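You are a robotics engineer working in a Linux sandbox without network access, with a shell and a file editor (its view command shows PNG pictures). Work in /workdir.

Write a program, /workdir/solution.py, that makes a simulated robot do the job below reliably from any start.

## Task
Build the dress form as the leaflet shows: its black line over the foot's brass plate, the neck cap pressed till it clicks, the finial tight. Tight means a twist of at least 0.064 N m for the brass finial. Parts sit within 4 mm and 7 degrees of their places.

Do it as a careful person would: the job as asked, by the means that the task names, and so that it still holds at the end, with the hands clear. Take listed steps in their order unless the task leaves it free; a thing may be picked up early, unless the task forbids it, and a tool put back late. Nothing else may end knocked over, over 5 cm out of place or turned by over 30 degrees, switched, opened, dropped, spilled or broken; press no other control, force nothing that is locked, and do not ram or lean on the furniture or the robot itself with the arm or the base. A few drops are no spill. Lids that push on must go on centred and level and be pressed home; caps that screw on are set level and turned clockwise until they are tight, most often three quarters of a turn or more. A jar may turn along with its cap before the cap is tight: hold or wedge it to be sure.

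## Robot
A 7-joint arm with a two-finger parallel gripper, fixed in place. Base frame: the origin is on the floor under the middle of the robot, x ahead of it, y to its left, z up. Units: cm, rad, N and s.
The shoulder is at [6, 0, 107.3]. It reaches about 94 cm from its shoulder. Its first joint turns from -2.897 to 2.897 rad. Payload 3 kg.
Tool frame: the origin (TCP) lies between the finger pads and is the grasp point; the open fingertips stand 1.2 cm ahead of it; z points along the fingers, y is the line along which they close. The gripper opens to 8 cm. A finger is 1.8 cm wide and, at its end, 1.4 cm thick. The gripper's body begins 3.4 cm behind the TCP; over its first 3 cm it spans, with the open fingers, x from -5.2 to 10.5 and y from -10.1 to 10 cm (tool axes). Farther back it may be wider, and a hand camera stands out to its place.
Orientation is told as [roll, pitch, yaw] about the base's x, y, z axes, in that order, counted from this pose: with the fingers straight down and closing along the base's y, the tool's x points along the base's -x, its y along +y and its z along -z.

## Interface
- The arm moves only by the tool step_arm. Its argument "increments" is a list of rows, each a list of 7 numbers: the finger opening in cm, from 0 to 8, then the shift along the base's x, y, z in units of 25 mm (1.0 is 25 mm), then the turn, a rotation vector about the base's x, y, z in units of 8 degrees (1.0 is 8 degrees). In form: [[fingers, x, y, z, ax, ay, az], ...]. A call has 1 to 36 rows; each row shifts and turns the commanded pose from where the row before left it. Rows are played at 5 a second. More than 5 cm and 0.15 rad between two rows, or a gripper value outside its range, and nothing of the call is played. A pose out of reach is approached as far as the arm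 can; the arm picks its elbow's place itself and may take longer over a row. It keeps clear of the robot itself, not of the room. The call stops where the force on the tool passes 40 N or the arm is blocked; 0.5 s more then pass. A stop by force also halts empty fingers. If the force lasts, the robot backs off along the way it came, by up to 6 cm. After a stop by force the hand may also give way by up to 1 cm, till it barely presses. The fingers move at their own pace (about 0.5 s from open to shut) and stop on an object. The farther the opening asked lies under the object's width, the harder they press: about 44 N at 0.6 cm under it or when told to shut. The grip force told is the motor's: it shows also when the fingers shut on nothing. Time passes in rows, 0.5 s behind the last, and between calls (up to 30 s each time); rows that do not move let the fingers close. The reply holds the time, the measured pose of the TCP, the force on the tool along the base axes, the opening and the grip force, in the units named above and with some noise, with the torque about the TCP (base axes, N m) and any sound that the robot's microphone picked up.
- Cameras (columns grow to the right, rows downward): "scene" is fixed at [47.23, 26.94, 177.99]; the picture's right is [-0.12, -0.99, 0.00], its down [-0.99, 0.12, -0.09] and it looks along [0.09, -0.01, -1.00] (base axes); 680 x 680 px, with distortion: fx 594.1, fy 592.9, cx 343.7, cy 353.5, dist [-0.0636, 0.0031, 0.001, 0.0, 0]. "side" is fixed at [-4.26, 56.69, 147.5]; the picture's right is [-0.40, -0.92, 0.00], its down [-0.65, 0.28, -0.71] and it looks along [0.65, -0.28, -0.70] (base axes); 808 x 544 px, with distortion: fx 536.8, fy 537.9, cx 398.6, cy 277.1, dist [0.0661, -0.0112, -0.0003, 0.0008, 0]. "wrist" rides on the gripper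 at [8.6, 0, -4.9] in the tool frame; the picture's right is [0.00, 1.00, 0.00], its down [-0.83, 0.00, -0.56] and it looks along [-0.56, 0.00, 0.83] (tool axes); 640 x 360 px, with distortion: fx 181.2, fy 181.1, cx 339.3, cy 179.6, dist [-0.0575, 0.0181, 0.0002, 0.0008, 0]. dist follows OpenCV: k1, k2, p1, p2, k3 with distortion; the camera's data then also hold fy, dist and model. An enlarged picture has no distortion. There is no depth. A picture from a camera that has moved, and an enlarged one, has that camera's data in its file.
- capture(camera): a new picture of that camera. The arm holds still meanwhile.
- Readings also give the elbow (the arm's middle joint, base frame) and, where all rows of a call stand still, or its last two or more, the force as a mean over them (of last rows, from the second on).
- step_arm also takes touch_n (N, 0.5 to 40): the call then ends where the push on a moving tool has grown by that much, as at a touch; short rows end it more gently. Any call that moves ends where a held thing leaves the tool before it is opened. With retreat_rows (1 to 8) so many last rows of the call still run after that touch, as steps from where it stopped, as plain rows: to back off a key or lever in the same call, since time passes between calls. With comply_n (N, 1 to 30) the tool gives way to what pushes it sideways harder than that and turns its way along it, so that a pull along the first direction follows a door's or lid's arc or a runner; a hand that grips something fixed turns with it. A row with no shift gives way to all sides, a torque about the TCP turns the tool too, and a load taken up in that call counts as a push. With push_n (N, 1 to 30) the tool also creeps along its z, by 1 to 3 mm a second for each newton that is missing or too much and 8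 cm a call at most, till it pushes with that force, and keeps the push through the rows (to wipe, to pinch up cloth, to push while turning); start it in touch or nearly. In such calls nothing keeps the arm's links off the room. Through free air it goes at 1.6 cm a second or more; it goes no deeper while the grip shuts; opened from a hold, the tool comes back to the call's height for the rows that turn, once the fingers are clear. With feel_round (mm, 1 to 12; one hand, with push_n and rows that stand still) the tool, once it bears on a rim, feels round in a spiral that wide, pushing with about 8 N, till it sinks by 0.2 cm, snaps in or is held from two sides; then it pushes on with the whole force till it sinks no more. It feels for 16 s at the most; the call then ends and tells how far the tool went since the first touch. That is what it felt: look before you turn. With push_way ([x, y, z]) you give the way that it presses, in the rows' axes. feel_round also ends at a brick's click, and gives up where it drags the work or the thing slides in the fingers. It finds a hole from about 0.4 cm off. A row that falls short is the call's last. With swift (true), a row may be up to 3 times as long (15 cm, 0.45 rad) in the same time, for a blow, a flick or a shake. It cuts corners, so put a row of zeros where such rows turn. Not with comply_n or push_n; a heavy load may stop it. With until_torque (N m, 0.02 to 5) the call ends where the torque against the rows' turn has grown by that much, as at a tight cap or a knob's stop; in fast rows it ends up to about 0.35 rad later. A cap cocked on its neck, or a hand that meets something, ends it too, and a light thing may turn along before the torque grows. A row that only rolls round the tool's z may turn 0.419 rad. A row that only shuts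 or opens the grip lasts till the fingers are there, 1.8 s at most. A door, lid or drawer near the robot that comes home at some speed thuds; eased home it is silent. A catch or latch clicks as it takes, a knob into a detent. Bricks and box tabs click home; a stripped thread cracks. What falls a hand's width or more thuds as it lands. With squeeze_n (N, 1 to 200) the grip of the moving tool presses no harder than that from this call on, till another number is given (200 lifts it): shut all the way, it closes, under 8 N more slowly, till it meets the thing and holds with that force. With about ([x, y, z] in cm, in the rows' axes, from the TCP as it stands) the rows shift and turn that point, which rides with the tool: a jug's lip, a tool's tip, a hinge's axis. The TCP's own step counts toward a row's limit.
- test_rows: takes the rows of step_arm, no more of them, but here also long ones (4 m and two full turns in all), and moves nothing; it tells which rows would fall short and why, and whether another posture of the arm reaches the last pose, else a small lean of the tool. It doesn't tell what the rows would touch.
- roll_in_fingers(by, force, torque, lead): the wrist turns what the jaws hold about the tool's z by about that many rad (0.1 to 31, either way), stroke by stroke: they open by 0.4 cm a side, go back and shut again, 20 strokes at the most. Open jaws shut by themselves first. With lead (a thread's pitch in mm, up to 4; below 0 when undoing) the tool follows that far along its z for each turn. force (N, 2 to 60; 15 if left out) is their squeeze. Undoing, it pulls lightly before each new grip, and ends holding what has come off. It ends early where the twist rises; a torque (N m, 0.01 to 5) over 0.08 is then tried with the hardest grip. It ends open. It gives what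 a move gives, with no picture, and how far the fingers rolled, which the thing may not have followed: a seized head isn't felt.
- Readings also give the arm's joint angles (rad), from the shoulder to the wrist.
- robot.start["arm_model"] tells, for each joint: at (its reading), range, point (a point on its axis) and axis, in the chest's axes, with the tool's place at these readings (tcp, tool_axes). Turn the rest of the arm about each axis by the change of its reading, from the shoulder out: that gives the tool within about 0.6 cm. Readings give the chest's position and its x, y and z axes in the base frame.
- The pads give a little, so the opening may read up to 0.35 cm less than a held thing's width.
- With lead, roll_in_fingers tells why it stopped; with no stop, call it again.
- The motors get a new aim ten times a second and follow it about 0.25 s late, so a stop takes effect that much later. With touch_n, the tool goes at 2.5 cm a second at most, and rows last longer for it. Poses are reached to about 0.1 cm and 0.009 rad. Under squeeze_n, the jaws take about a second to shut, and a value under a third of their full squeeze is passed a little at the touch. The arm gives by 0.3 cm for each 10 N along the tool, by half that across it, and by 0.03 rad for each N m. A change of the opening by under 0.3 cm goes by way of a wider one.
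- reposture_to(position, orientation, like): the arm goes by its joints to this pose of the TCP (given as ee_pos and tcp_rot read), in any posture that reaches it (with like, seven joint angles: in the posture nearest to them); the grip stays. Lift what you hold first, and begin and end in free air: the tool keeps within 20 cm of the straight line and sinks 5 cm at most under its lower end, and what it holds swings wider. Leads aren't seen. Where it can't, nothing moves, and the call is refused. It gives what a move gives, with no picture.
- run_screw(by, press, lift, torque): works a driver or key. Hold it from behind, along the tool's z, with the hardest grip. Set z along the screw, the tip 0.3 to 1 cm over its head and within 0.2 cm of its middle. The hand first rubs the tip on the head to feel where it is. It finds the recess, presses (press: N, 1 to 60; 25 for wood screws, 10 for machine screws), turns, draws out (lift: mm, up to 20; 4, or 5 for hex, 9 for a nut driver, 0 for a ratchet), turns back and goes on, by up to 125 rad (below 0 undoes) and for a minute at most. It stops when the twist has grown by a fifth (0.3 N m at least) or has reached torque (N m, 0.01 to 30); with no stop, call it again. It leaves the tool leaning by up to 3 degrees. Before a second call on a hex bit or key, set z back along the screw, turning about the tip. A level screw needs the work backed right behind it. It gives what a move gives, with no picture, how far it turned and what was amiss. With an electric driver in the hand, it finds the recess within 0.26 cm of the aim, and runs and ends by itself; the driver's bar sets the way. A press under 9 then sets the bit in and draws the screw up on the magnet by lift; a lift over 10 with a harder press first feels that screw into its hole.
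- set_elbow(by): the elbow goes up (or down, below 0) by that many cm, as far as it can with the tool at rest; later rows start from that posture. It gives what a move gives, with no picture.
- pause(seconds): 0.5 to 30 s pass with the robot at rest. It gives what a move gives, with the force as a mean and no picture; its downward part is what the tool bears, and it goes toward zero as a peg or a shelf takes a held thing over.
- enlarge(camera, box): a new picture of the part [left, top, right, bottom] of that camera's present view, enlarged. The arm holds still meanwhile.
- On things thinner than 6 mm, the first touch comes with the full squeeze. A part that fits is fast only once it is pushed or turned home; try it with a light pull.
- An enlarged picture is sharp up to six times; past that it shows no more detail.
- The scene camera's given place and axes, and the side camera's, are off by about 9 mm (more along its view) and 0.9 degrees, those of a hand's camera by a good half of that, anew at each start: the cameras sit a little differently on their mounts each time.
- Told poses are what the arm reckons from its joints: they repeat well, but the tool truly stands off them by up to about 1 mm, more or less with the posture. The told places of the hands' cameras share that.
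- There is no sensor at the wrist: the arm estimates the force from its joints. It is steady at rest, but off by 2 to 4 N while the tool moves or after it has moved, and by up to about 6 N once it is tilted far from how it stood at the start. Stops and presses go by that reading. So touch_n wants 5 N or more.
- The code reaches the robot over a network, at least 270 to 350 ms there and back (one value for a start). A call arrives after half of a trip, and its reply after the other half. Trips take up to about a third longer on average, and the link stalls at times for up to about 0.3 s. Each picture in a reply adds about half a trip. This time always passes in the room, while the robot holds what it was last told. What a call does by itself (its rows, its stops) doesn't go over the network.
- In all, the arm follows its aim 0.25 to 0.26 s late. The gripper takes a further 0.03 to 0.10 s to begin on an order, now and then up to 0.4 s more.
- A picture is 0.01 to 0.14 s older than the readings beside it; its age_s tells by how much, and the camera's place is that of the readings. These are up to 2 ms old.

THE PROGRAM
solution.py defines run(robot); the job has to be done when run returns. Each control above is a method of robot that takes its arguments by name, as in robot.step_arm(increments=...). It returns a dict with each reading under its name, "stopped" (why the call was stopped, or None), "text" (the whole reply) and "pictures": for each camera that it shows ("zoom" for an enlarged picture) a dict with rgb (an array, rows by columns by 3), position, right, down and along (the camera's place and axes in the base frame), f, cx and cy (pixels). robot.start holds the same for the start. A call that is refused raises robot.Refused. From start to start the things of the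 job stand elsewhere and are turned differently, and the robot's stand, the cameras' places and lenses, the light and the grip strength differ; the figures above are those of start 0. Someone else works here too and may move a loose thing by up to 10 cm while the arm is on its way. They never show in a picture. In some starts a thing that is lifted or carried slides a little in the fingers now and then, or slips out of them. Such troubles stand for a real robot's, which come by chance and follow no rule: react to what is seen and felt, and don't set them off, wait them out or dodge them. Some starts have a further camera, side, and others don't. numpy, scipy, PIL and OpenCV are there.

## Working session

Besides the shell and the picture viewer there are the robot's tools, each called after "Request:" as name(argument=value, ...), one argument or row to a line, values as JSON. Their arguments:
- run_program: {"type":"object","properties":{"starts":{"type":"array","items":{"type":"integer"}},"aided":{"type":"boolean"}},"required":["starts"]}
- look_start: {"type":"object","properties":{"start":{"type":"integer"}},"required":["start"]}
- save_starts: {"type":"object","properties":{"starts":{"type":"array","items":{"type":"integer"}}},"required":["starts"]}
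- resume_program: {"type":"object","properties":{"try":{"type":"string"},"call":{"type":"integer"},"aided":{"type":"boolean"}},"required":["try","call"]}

Start 0 reads:
clock: 0.0
ee_pos: [54.14, -9.68, 106.64]
tcp_rot: [0.0, 0.0, 0.0]
contact_force: [0.0, 0.0, 0.0]
wrist_torque: [0.0, 0.0, 0.0]
opening: 8.0
gripper_force: 0.0
joint angles: [0.204, -0.175, -0.389, 2.267, -0.077, 1.038, -0.14]
elbow: [8.6, -2.71, 139.7]
chest position: [0.01, -0.01, 107.3]
chest axes: [[1.0, 0.0, 0.0], [0.0, 1.0, 0.0], [0.0, 0.0, 1.0]]
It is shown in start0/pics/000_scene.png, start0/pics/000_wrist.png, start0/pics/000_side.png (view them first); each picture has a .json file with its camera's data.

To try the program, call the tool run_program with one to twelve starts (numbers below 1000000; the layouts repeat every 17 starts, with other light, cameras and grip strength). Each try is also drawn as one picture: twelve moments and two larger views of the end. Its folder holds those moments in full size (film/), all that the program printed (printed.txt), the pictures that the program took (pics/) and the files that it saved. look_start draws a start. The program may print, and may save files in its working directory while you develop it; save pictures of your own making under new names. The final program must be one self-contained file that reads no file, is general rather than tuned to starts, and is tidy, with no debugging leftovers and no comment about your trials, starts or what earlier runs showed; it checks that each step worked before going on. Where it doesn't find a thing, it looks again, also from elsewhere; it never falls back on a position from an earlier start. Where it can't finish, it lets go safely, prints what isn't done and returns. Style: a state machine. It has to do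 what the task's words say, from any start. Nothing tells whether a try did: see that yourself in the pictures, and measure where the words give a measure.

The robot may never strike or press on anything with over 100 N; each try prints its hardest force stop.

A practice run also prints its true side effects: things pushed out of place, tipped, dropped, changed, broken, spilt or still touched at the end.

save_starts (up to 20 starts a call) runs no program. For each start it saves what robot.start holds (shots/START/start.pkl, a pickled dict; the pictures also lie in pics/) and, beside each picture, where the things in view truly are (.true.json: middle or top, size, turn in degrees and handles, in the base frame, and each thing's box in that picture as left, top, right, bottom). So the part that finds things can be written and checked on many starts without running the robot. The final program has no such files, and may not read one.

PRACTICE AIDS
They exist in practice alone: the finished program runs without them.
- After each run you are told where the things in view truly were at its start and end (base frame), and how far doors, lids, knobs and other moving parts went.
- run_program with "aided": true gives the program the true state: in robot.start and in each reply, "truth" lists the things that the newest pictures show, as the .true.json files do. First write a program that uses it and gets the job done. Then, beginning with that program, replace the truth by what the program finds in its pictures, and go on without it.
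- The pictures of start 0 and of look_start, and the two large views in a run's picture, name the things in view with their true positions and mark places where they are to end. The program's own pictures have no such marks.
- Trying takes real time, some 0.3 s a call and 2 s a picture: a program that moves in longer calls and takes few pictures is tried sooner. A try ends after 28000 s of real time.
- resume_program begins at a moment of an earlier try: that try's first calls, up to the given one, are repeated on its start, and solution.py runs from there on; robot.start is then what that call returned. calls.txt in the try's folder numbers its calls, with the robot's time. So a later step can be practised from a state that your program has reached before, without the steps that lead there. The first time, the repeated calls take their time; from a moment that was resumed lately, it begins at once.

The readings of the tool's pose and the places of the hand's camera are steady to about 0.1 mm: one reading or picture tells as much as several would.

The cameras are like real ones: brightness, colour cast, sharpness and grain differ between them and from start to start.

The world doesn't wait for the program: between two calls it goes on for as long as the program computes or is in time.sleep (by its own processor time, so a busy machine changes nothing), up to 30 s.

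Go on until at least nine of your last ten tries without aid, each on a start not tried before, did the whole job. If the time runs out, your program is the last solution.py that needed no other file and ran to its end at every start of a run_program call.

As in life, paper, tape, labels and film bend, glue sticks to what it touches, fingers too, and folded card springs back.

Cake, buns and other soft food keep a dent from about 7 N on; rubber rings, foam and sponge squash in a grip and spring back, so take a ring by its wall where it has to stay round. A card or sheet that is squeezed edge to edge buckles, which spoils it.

```bash
cd /workdir; ls -laR . | head -50; for f in start0/pics/*.json; do echo $f; cat $f; echo; done; nproc; free -g; python3 -c "import cv2, scipy, numpy; print(cv2.__version__, scipy.__version__, numpy.__version__)"
```

```text
.:
total 16
drwxr-xr-x  4 agent agent 4096 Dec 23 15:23 .
drwxr-xr-x 22 root  root  4096 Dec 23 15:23 ..
drwxr-xr-x  2 agent agent 4096 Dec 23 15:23 pics
drwxr-xr-x  3 agent agent 4096 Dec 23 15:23 start0

./pics:
total 8
drwxr-xr-x 2 agent agent 4096 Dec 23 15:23 .
drwxr-xr-x 4 agent agent 4096 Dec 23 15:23 ..

./start0:
total 12
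drwxr-xr-x 3 agent agent 4096 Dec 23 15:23 .
drwxr-xr-x 4 agent agent 4096 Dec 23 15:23 ..
drwxr-xr-x 2 agent agent 4096 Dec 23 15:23 pics

./start0/pics:
total 1472
drwxr-xr-x 2 agent agent   4096 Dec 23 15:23 .
drwxr-xr-x 3 agent agent   4096 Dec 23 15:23 ..
-rw-r--r-- 1 agent agent    270 Jan  1  1970 000_scene.json
-rw-r--r-- 1 agent agent 657999 Jan  1  1970 000_scene.png
-rw-r--r-- 1 agent agent    274 Jan  1  1970 000_side.json
-rw-r--r-- 1 agent agent 520786 Jan  1  1970 000_side.png
-rw-r--r-- 1 agent agent    272 Jan  1  1970 000_wrist.json
-rw-r--r-- 1 agent agent 302757 Jan  1  1970 000_wrist.png
start0/pics/000_scene.json
{"position": [47.23, 26.94, 177.99], "right": [-0.1186, -0.9929, 0.0], "down": [-0.9885, 0.1181, -0.0947], "along": [0.094, -0.0112, -0.9955], "f": 594.1, "cx": 343.7, "cy": 353.5, "fy": 592.9, "dist": [-0.0636, 0.0031, 0.001, 0.0, 0], "model": "radial", "age_s": 0.026}
start0/pics/000_side.json
{"position": [-4.26, 56.69, 147.5], "right": [-0.3979, -0.9174, 0.0], "down": [-0.6459, 0.2802, -0.7102], "along": [0.6515, -0.2826, -0.704], "f": 536.8, "cx": 398.6, "cy": 277.1, "fy": 537.9, "dist": [0.0661, -0.0112, -0.0003, 0.0008, 0], "model": "radial", "age_s": 0.019}
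start0/pics/000_wrist.json
{"position": [45.5, -9.69, 111.53], "right": [0.0014, 1.0, -0.0007], "down": [0.8264, -0.0007, 0.5632], "along": [0.5632, -0.0013, -0.8264], "f": 181.2, "cx": 339.3, "cy": 179.6, "fy": 181.1, "dist": [-0.0575, 0.0181, 0.0002, 0.0008, 0], "model": "radial", "age_s": 0.018}
2
               total        used        free      shared  buff/cache   available
Mem:               3           0           3           0           0           3
Swap:              0           0           0
4.12.0 1.16.1 2.3.5
```

View /workdir/start0/pics/000_scene.png

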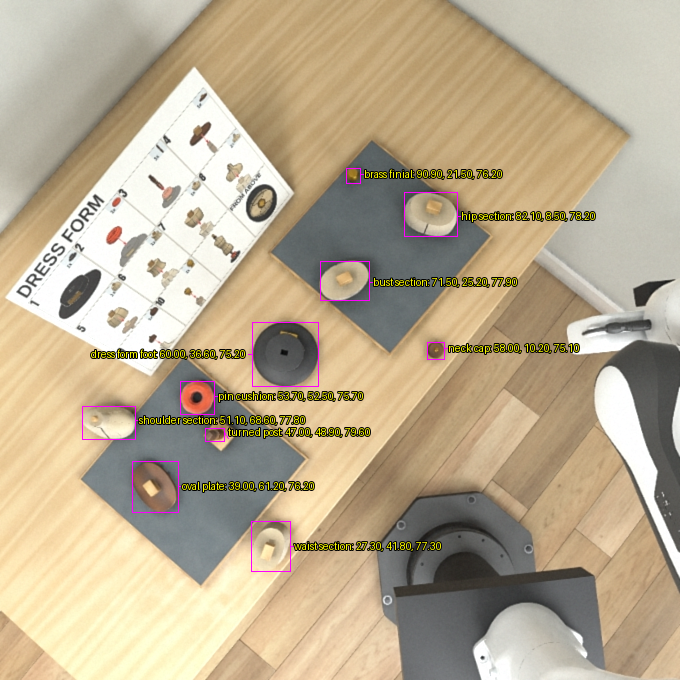

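View /workdir/start0/pics/000_wrist.png

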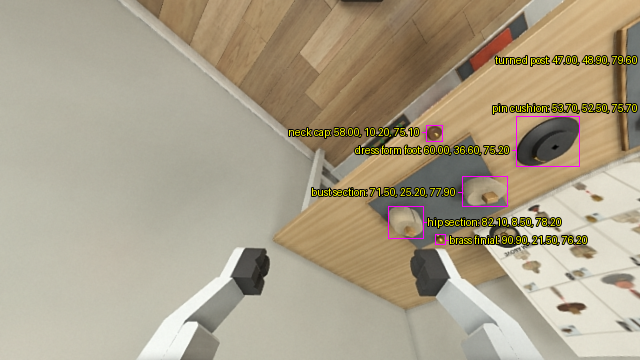

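View /workdir/start0/pics/000_side.png

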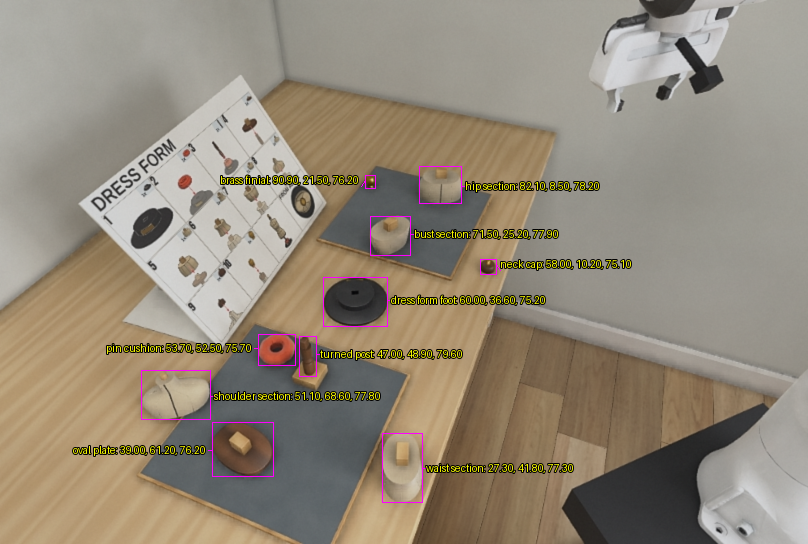

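Request:
save_starts(
  starts=[0,1,2,3,4,5,6,7,8,9,10,11,12,13,14,15,16],
)

```text
shots/0: start.pkl, pics/000_scene.true.json, pics/000_wrist.true.json, pics/000_side.true.json
shots/1: start.pkl, pics/000_scene.true.json, pics/000_wrist.true.json, pics/000_side.true.json
shots/2: start.pkl, pics/000_scene.true.json, pics/000_wrist.true.json, pics/000_side.true.json
shots/3: start.pkl, pics/000_scene.true.json, pics/000_wrist.true.json, pics/000_side.true.json
shots/4: start.pkl, pics/000_scene.true.json, pics/000_wrist.true.json, pics/000_side.true.json
shots/5: start.pkl, pics/000_scene.true.json, pics/000_wrist.true.json, pics/000_side.true.json
shots/6: start.pkl, pics/000_scene.true.json, pics/000_wrist.true.json, pics/000_side.true.json
shots/7: start.pkl, pics/000_scene.true.json, pics/000_wrist.true.json, pics/000_side.true.json
shots/8: start.pkl, pics/000_scene.true.json, pics/000_wrist.true.json, pics/000_side.true.json
shots/9: start.pkl, pics/000_scene.true.json, pics/000_wrist.true.json, pics/000_side.true.json
shots/10: start.pkl, pics/000_scene.true.json, pics/000_wrist.true.json, pics/000_side.true.json
shots/11: start.pkl, pics/000_scene.true.json, pics/000_wrist.true.json, pics/000_side.true.json
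shots/12: start.pkl, pics/000_scene.true.json, pics/000_wrist.true.json, pics/000_side.true.json
shots/13: start.pkl, pics/000_scene.true.json, pics/000_wrist.true.json, pics/000_side.true.json
shots/14: start.pkl, pics/000_scene.true.json, pics/000_wrist.true.json, pics/000_side.true.json
shots/15: start.pkl, pics/000_scene.true.json, pics/000_wrist.true.json, pics/000_side.true.json
shots/16: start.pkl, pics/000_scene.true.json, pics/000_wrist.true.json, pics/000_side.true.json
```

```bash
cd /workdir; cat > solution.py <<'EOF'
import numpy as np, pickle
def run(robot):
    s = robot.start
    print({k:(v if k!='pictures' else list(v)) for k,v in s.items()})
    for cam, box in [('side',[70,70,330,345]),('side',[80,160,200,280]),('side',[160,90,280,210]),('side',[130,220,250,340]),('side',[210,130,330,250]),('side',[170,170,290,290]),
                     ('scene',[0,60,300,380]),('scene',[20,220,140,340]),('scene',[90,140,210,260]),('scene',[170,80,290,200]),('scene',[170,160,290,280]),('scene',[90,250,210,370]),
                     ('scene',[230,300,340,410]),('side',[310,260,400,340]),('side',[250,320,340,400]),('side',[130,360,290,490])]:
        r = robot.enlarge(camera=cam, box=box)
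        print(r['text'])
        print({k:(v.shape if k=='rgb' else v) for k,v in r['pictures']['zoom'].items()})
EOF
```

```text
(no output)
```

Request:
run_program(
  starts=[0],
  aided=true,
)

```text
start 0: the program ran to its end; ended at 8 s after 16 calls; force stops 0; side effects: none; picture: runs/002_start0/film.png
truly, at the start (base frame, cm): dress form foot middle [60.0, 36.6, 75.2], turned 71.0 degrees; pin cushion middle [53.7, 52.5, 75.7], turned -72.0 degrees; turned post middle [47.0, 48.9, 79.6], turned -45.0 degrees; oval plate middle [39.0, 61.2, 76.2], turned -147.0 degrees; hip section middle [82.1, 8.5, 78.2], turned -114.0 degrees; waist section middle [27.3, 41.8, 77.3], turned 155.0 degrees; bust section middle [71.5, 25.2, 77.9], turned 110.0 degrees; shoulder section middle [51.1, 68.6, 77.8], turned -102.0 degrees; neck cap middle [58.0, 10.2, 75.1], turned 83.0 degrees; brass finial middle [90.9, 21.5, 76.2], turned -8.0 degrees
truly, at the end (base frame, cm): dress form foot middle [60.0, 36.6, 75.2], turned 71.0 degrees; pin cushion middle [53.7, 52.5, 75.7], turned -72.0 degrees; turned post middle [47.0, 48.9, 79.6], turned -45.0 degrees; oval plate middle [39.0, 61.2, 76.2], turned -147.0 degrees; hip section middle [82.1, 8.5, 78.2], turned -114.0 degrees; waist section middle [27.3, 41.8, 77.3], turned 155.0 degrees; bust section middle [71.5, 25.2, 77.9], turned 110.0 degrees; shoulder section middle [51.1, 68.6, 77.8], turned -102.0 degrees; neck cap middle [58.0, 10.2, 75.1], turned 83.0 degrees; brass finial middle [90.9, 21.5, 76.2], turned -8.0 degrees
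, 'cx': 1786.4, 'cy': 746.4, 'age_s': 0.037, 'rgb': (680, 680, 3)}
5.45 times; it has an f, cx and cy of its own
{'position': array([ 47.23,  26.94, 177.99]), 'right': array([-0.1186, -0.9929,  0.    ]), 'down': array([-0.9885,  0.1181, -0.0947]), 'along': array([ 0.094 , -0.0112, -0.9955]), 'f': 3236.9, 'cx': 1412.1, 'cy': 1192.5, 'age_s': 0.027, 'rgb': (680, 680, 3)}
5.43 times; it has an f, cx and cy of its own
{'position': array([ 47.23,  26.94, 177.99]), 'right': array([-0.1186, -0.9929,  0.    ]), 'down': array([-0.9885,  0.1181, -0.0947]), 'along': array([ 0.094 , -0.0112, -0.9955]), 'f': 3225.4, 'cx': 967.9, 'cy': 1519.8, 'age_s': 0.046, 'rgb': (680, 680, 3)}
5.54 times; it has an f, cx and cy of its own
{'position': array([ 47.23,  26.94, 177.99]), 'right': array([-0.1186, -0.9929,  0.    ]), 'down': array([-0.9885,  0.1181, -0.0947]), 'along': array([ 0.094 , -0.0112, -0.9955]), 'f': 3290.6, 'cx': 976.2, 'cy': 1088.7, 'age_s': 0.042, 'rgb': (680, 680, 3)}
5.52 times; it has an f, cx and cy of its own
{'position': array([ 47.23,  26.94, 177.99]), 'right': array([-0.1186, -0.9929,  0.    ]), 'down': array([-0.9885,  0.1181, -0.0947]), 'along': array([ 0.094 , -0.0112, -0.9955]), 'f': 3278.8, 'cx': 1420.1, 'cy': 584.7, 'age_s': 0.032, 'rgb': (680, 680, 3)}
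6.15 times; it has an f, cx and cy of its own
{'position': array([ 47.23,  26.94, 177.99]), 'right': array([-0.1186, -0.9929,  0.    ]), 'down': array([-0.9885,  0.1181, -0.0947]), 'along': array([ 0.094 , -0.0112, -0.9955]), 'f': 3655.1, 'cx': 702.3, 'cy': 330.6, 'age_s': 0.051, 'rgb': (680, 680, 3)}
6.83 times; it has an f, cx and cy of its own
{'position': array([ -4.26,  56.69, 147.5 ]), 'right': array([-0.3979, -0.9174,  0.    ]), 'down': array([-0.6459,  0.2802, -0.7102]), 'along': array([ 0.6515, -0.2826, -0.704 ]), 'f': 3666.6, 'cx': 701.4, 'cy': 116.7, 'age_s': 0.037, 'rgb': (545, 808, 3)}
6.85 times; it has an f, cx and cy of its own
{'position': array([ -4.26,  56.69, 147.5 ]), 'right': array([-0.3979, -0.9174,  0.    ]), 'down': array([-0.6459,  0.2802, -0.7102]), 'along': array([ 0.6515, -0.2826, -0.704 ]), 'f': 3677.8, 'cx': 1110.4, 'cy': -292.2, 'age_s': 0.023, 'rgb': (545, 808, 3)}
4.24 times; it has an f, cx and cy of its own
{'position': array([ -4.26,  56.69, 147.5 ]), 'right': array([-0.3979, -0.9174,  0.    ]), 'down': array([-0.6459,  0.2802, -0.7102]), 'along': array([ 0.6515, -0.2826, -0.704 ]), 'f': 2276.5, 'cx': 1192.6, 'cy': -345.7, 'age_s': 0.022, 'rgb': (545, 808, 3)}
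```

```bash
cd /workdir; ls -R runs | head -80; head -c 6000 runs/002_start0/printed.txt; cat shots/0/pics/000_scene.true.json; cat runs/002_start0/calls.txt
```

```text
runs:
002_start0

runs/002_start0:
calls.txt
film
film.png
pics
printed.txt
solution.py

runs/002_start0/film:
00_0s.png
01_0s.png
02_0s.png
03_5s.png
04_5s.png
05_5s.png
06_5s.png
07_5s.png
08_5s.png
09_8s.png
10_8s.png
11_8s.png

runs/002_start0/pics:
000_scene.json
000_scene.png
000_side.json
000_side.png
000_wrist.json
000_wrist.png
001_zoom.json
001_zoom.png
002_zoom.json
002_zoom.png
003_zoom.json
003_zoom.png
004_zoom.json
004_zoom.png
005_zoom.json
005_zoom.png
006_zoom.json
006_zoom.png
007_zoom.json
007_zoom.png
008_zoom.json
008_zoom.png
009_zoom.json
009_zoom.png
010_zoom.json
010_zoom.png
011_zoom.json
011_zoom.png
013_zoom.json
013_zoom.png
014_zoom.json
014_zoom.png
015_zoom.json
015_zoom.png
016_zoom.json
016_zoom.png
017_zoom.json
017_zoom.png
{'stopped': None, 'text': 'clock: 0.0\nee_pos: [54.14, -9.68, 106.64]\ntcp_rot: [0.0, 0.0, 0.0]\ncontact_force: [0.0, 0.0, 0.0]\nwrist_torque: [0.0, 0.0, 0.0]\nopening: 8.0\ngripper_force: 0.0\njoint angles: [0.204, -0.175, -0.389, 2.267, -0.077, 1.038, -0.14]\nelbow: [8.6, -2.71, 139.7]\nchest position: [0.01, -0.01, 107.3]\nchest axes: [[1.0, 0.0, 0.0], [0.0, 1.0, 0.0], [0.0, 0.0, 1.0]]', 'clock': 0.0, 'ee_pos': [54.14, -9.68, 106.64], 'tcp_rot': [0.0, 0.0, 0.0], 'contact_force': [0.0, 0.0, 0.0], 'wrist_torque': [0.0, 0.0, 0.0], 'opening': 8.0, 'gripper_force': 0.0, 'joint angles': [0.204, -0.175, -0.389, 2.267, -0.077, 1.038, -0.14], 'elbow': [8.6, -2.71, 139.7], 'chest position': [0.01, -0.01, 107.3], 'chest axes': [[1.0, 0.0, 0.0], [0.0, 1.0, 0.0], [0.0, 0.0, 1.0]], 'truth': [{'name': 'dress form foot', 'centre': [60.0, 36.6, 75.2], 'size':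 [11.6, 11.6, 2.4], 'yaw': 71.0, 'tilt': 0, 'foot_top_z': [74.0, 76.4]}, {'name': 'pin cushion', 'centre': [53.7, 52.5, 75.7], 'size': [5.8, 5.5, 1.9], 'yaw': -72.0, 'tilt': 0, 'foot_top_z': [74.8, 76.7]}, {'name': 'turned post', 'centre': [47.0, 48.9, 79.6], 'size': [1.8, 1.8, 9.4], 'yaw': -45.0, 'tilt': 0, 'foot_top_z': [74.9, 84.3]}, {'name': 'oval plate', 'centre': [39.0, 61.2, 76.2], 'size': [9.2, 6.2, 2.9], 'yaw': -147.0, 'tilt': 0, 'foot_top_z': [74.8, 77.7]}, {'name': 'hip section', 'centre': [82.1, 8.5, 78.2], 'size': [9.3, 6.4, 6.8], 'yaw': -114.0, 'tilt': 0, 'foot_top_z': [74.8, 81.6]}, {'name': 'waist section', 'centre': [27.3, 41.8, 77.3], 'size': [7.8, 5.5, 6.6], 'yaw': 155.0, 'tilt': 0, 'foot_top_z': [74.0, 80.6]}, {'name': 'bust section', 'centre': [71.5, 25.2, 77.9], 'size': [8.7, 6.2, 6.2], 'yaw': 110.0, 'tilt': 0, 'foot_top_z': [74.8, 81.0]}, {'name': 'shoulder section', 'centre': [51.1, 68.6, 77.8], 'size': [9.4, 5.6, 6.6], 'yaw': -102.0, 'tilt': 8, 'foot_top_z': [73.8, 81.8]}, {'name': 'neck cap', 'centre': [58.0, 10.2, 75.1], 'size': [2.9, 2.9, 2.3], 'yaw': 83.0, 'tilt': 0, 'foot_top_z': [74.0, 76.3]}, {'name': 'brass finial', 'centre': [90.9, 21.5, 76.2], 'size': [2.3, 2.3, 2.8], 'yaw': -8.0, 'tilt': 0, 'foot_top_z': [74.8, 77.6]}], 'pictures': ['scene', 'wrist', 'side'], 'arm_model': {'at': [0.20473, -0.17506, -0.38886, 2.26648, -0.0761, 1.0383, -0.1398], 'range': [[-2.86234, 2.86234], [-1.72788, 1.72788], [-2.86234, 2.86234], [0.10472, 3.03687], [-2.86234, 2.86234], [-0.57596, 3.12414], [-3.64774, 2.07694]], 'point': [[6.0, 0.0, 0.0], [6.0, 0.0, 0.0], [0.61, -1.12, 31.12], [8.61, -2.65, 32.45], [45.42, -8.47, 20.05], [45.42, -8.47, 20.05], [54.14, -9.69, 9.35]], 'axis': [[0.0, 0.0, 1.0], [-0.2032, 0.9791, 0.0], [-0.1705, -0.0354, 0.9847], [0.1774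, 0.9819, 0.066], [0.8533, -0.1201, -0.5074], [0.1396, 0.9902, 0.0005], [0.0003, 0.0004, -1.0]], 'slides': [False, False, False, False, False, False, False], 'tcp': [54.14, -9.69, -0.65], 'tool_axes': [[-1.0, 0.0003, -0.0003], [0.0003, 1.0, 0.0004], [0.0003, 0.0004, -1.0]]}}
2.00 times; it has an f, cx and cy of its own
{'position': array([ -4.26,  56.69, 147.5 ]), 'right': array([-0.3979, -0.9174,  0.    ]), 'down': array([-0.6459,  0.2802, -0.7102]), 'along': array([ 0.6515, -0.2826, -0.704 ]), 'f': 1075.1, 'cx': 794.0, 'cy': 409.4, 'age_s': 0.032, 'rgb': (545, 808, 3)}
4.60 times; it has an f, cx and cy of its own
{'position': array([ -4.26,  56.69, 147.5 ]), 'right': array([-0.3979, -0.9174,  0.    ]), 'down': array([-0.6459,  0.2802, -0.7102]), 'along': array([ 0.6515, -0.2826, -0.704 ]), 'f': 2471.0, 'cx': 1575.2, 'cy': 531.7, 'age_s': 0.021, 'rgb': (545, 808, 3)}
4.59 times; it has an f, cx and cy of its own
{'position': array([ -4.26,  56.69, 147.5 ]), 'right': array([-0.3979, -0.9174,  0.    ]), 'down': array([-0.6459,  0.2802, -0.7102]), 'along': array([ 0.6515, -0.2826, -0.704 ]), 'f': 2465.9, 'cx': 1215.0, 'cy': 848.5, 'age_s': 0.03, 'rgb': (545, 808, 3)}
4.58 times; it has an f, cx and cy of its own
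{'position': array([ -4.26,  56.69, 147.5 ]), 'right': array([-0.3979, -0.9174,  0.    ]), 'down': array([-0.6459,  0.2802, -0.7102]), 'along': array([ 0.6515, -0.2826, -0.704 ]), 'f': 2456.0, 'cx': 1348.1, 'cy': 259.2, 'age_s': 0.047, 'rgb': (545, 808, 3)}
4.58 times; it has an f, cx and cy of its own
{'position': array([ -4.26,  56.69, 147.5 ]), 'right': array([-0.3979, -0.9174,  0.    ]), 'down': array([-0.6459,  0.2802, -0.7102]), 'along': array([ 0.6515, -0.2826, -0.704 ]), 'f': 2456.0, 'cx': 988.3, 'cy': 667.6, 'age_s': 0.026, 'rgb': (545, 808, 3)}
4.58 times; it has an f, cx and cy of its own
{'position': array([ -4.26,  56.69, 147.5 ]), 'right': array([-0.3979, -0.9174,  0.    ]), 'down': array([-0.6459,  0.2802, -0.7102]), 'along': array([ 0.6515, -0.2826, -0.704 ]), 'f': 2456.0, 'cx': 1168.6, 'cy': 486.2, 'age_s': 0.049, 'rgb': (545, 808, 3)}
2.04 times; it has an f, cx and cy of its own
{'position': array([ 47.23,  26.94, 177.99]), 'right': array([-0.1186, -0.9929,  0.    ]), 'down': array([-0.9885,  0.1181, -0.0947]), 'along': array([ 0.094 , -0.0112, -0.9955]), 'f': 1210.9, 'cx': 749.3, 'cy': 625.0, 'age_s': 0.045, 'rgb': (680, 680, 3)}
5.39 times; it has an f, cx and cy of its own
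{'position': array([ 47.23,  26.94, 177.99]), 'right': array([-0.1186, -0.9929,  0.    ]), 'down': array([-0.9885,  0.1181, -0.0947]), 'along': array([ 0.094 , -0.0112, -0.9955]), 'f': 3202.7, 'cx': 1786.4, 'cy': 746.4, 'age_s': 0.037, 'rgb': (680, 680, 3)}
5.45 times; it has an f, cx and cy of its own
{'position': array([ 47.23,  26.94, 177.99]), 'right': array([-0.1186, -0.9929,  0.    ]), 'down': array([-0.9885,  0.1181, -0.0947]), 'along': array([ 0.094 , -0.0112, -0.9955]), 'f': 3236.9, 'cx': 1412.1, 'cy': 1192.5, 'age_s': 0.027, 'rgb': (680, 680, 3)}
5.43 times; it has an f, cx and cy of its own
{'position': array([ 47.23,  26.94, 177.99]), 'right': array([-0.1186, -0.9929,  0.    ]), 'down': array([-0.9885,  0.1181, -0.0947]), 'along': array([ 0.094 , -0.0112, -0.9955]), 'f': 3225.4, 'cx': 967.9, 'cy': 1519.8, 'age_s': 0.046, 'rgb': (680, 680, 3)}
5.54 times; it has an f, cx a{"time_s": 0.0, "things": [{"name": "dress form foot", "centre": [60.0, 36.6, 75.2], "size": [11.6, 11.6, 2.4], "yaw": 71.0, "tilt": 0, "foot_top_z": [74.0, 76.4], "box": [252, 322, 318, 386]}, {"name": "pin cushion", "centre": [53.7, 52.5, 75.7], "size": [5.8, 5.5, 1.9], "yaw": -72.0, "tilt": 0, "foot_top_z": [74.8, 76.7], "box": [180, 381, 214, 414]}, {"name": "turned post", "centre": [47.0, 48.9, 79.6], "size": [1.8, 1.8, 9.4], "yaw": -45.0, "tilt": 0, "foot_top_z": [74.9, 84.3], "box": [205, 428, 224, 441]}, {"name": "oval plate", "centre": [39.0, 61.2, 76.2], "size": [9.2, 6.2, 2.9], "yaw": -147.0, "tilt": 0, "foot_top_z": [74.8, 77.7], "box": [132, 461, 178, 512]}, {"name": "hip section", "centre": [82.1, 8.5, 78.2], "size": [9.3, 6.4, 6.8], "yaw": -114.0, "tilt": 0, "foot_top_z": [74.8, 81.6], "box": [404, 192, 457, 236]}, {"name": "waist section", "centre": [27.3, 41.8, 77.3], "size":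 [7.8, 5.5, 6.6], "yaw": 155.0, "tilt": 0, "foot_top_z": [74.0, 80.6], "box": [251, 521, 290, 571]}, {"name": "bust section", "centre": [71.5, 25.2, 77.9], "size": [8.7, 6.2, 6.2], "yaw": 110.0, "tilt": 0, "foot_top_z": [74.8, 81.0], "box": [320, 261, 369, 300]}, {"name": "shoulder section", "centre": [51.1, 68.6, 77.8], "size": [9.4, 5.6, 6.6], "yaw": -102.0, "tilt": 8, "foot_top_z": [73.8, 81.8], "box": [82, 406, 135, 439]}, {"name": "neck cap", "centre": [58.0, 10.2, 75.1], "size": [2.9, 2.9, 2.3], "yaw": 83.0, "tilt": 0, "foot_top_z": [74.0, 76.3], "box": [427, 342, 444, 359]}, {"name": "brass finial", "centre": [90.9, 21.5, 76.2], "size": [2.3, 2.3, 2.8], "yaw": -8.0, "tilt": 0, "foot_top_z": [74.8, 77.6], "box": [346, 168, 360, 183]}]}1 0.3 s enlarge
2 0.9 s enlarge
3 1.4 s enlarge
4 1.9 s enlarge
5 2.4 s enlarge
6 2.9 s enlarge
7 3.4 s enlarge
8 4.0 s enlarge
9 4.4 s enlarge
10 5.0 s enlarge
11 5.5 s enlarge
12 6.0 s enlarge
13 6.5 s enlarge
14 7.1 s enlarge
15 7.6 s enlarge
16 8.1 s enlarge
```

View /workdir/runs/002_start0/pics/001_zoom.png

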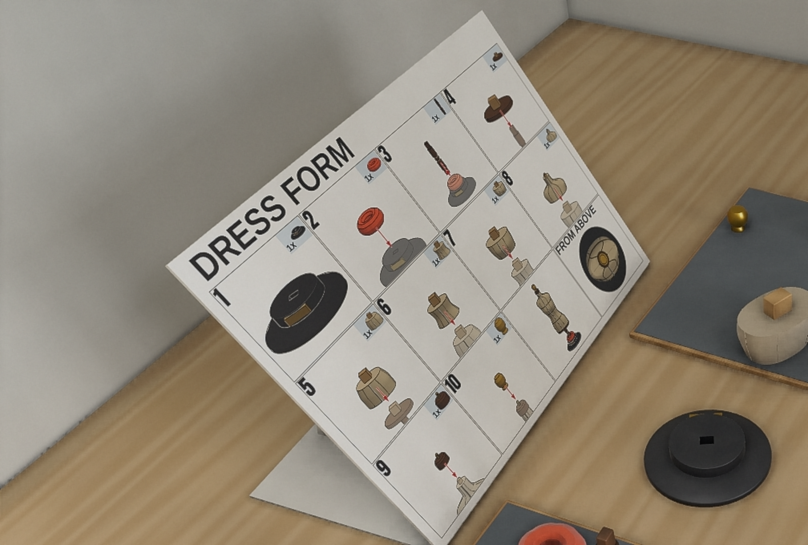

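View /workdir/runs/002_start0/pics/007_zoom.png

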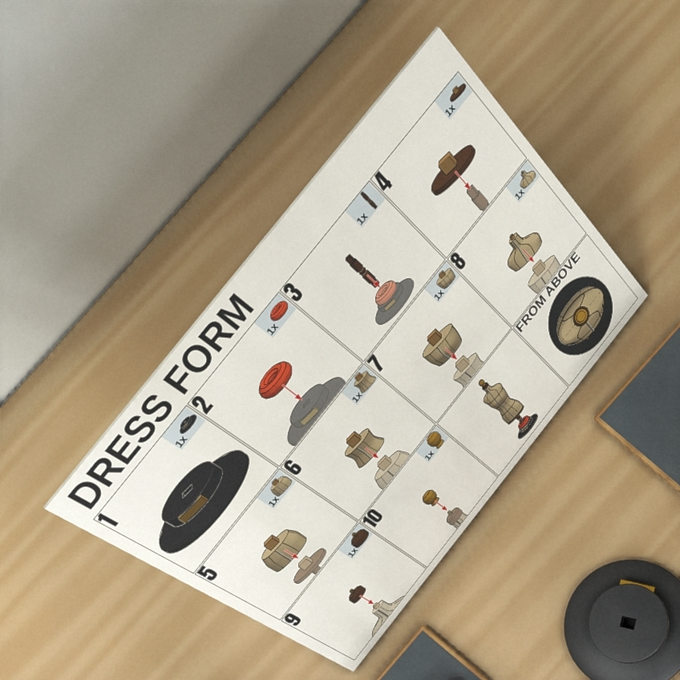

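```bash
cd /workdir; mkdir -p v; cat > rect.py <<'EOF'
import cv2, json, numpy as np
d='runs/002_start0/pics/'
def cam(n):
    j=json.load(open(d+n+'.json')); return j, cv2.imread(d+n+'.png')
j0,im0=cam('007_zoom')
src=np.float32([[44,507],[438,27],[648,295],[355,670]])
W,H=1600,1200
dst=np.float32([[0,0],[W,0],[W,H],[0,H]])
Hm=cv2.getPerspectiveTransform(src,dst)
K=lambda j:np.array([[j['f'],0,j['cx']],[0,j['f'],j['cy']],[0,0,1]])
out=cv2.warpPerspective(im0,Hm,(W,H),flags=cv2.INTER_CUBIC)
for n in ['008_zoom','009_zoom','010_zoom','011_zoom','013_zoom']:
    j,im=cam(n)
    M=Hm@K(j0)@np.linalg.inv(K(j))
    w=cv2.warpPerspective(im,M,(W,H),flags=cv2.INTER_CUBIC)
    m=cv2.warpPerspective(np.ones(im.shape[:2],np.uint8),M,(W,H),flags=cv2.INTER_NEAREST)
    m=cv2.erode(m,np.ones((5,5)))
    out[m>0]=w[m>0]
cv2.imwrite('v/leaflet.png',out)
ims=[cv2.resize(cv2.imread(d+n+'.png'),(680,680) if n=='014_zoom' else (808,545)) for n in ['014_zoom','015_zoom','016_zoom','017_zoom']]
o=np.zeros((1225,1616,3),np.uint8)
o[:680,:680]=ims[0];o[:545,808:]=ims[1];o[680:,:808]=ims[2];o[680:,808:]=ims[3]
cv2.imwrite('v/parts.png',o)
EOF
python3 rect.py
```

```text
(no output)
```

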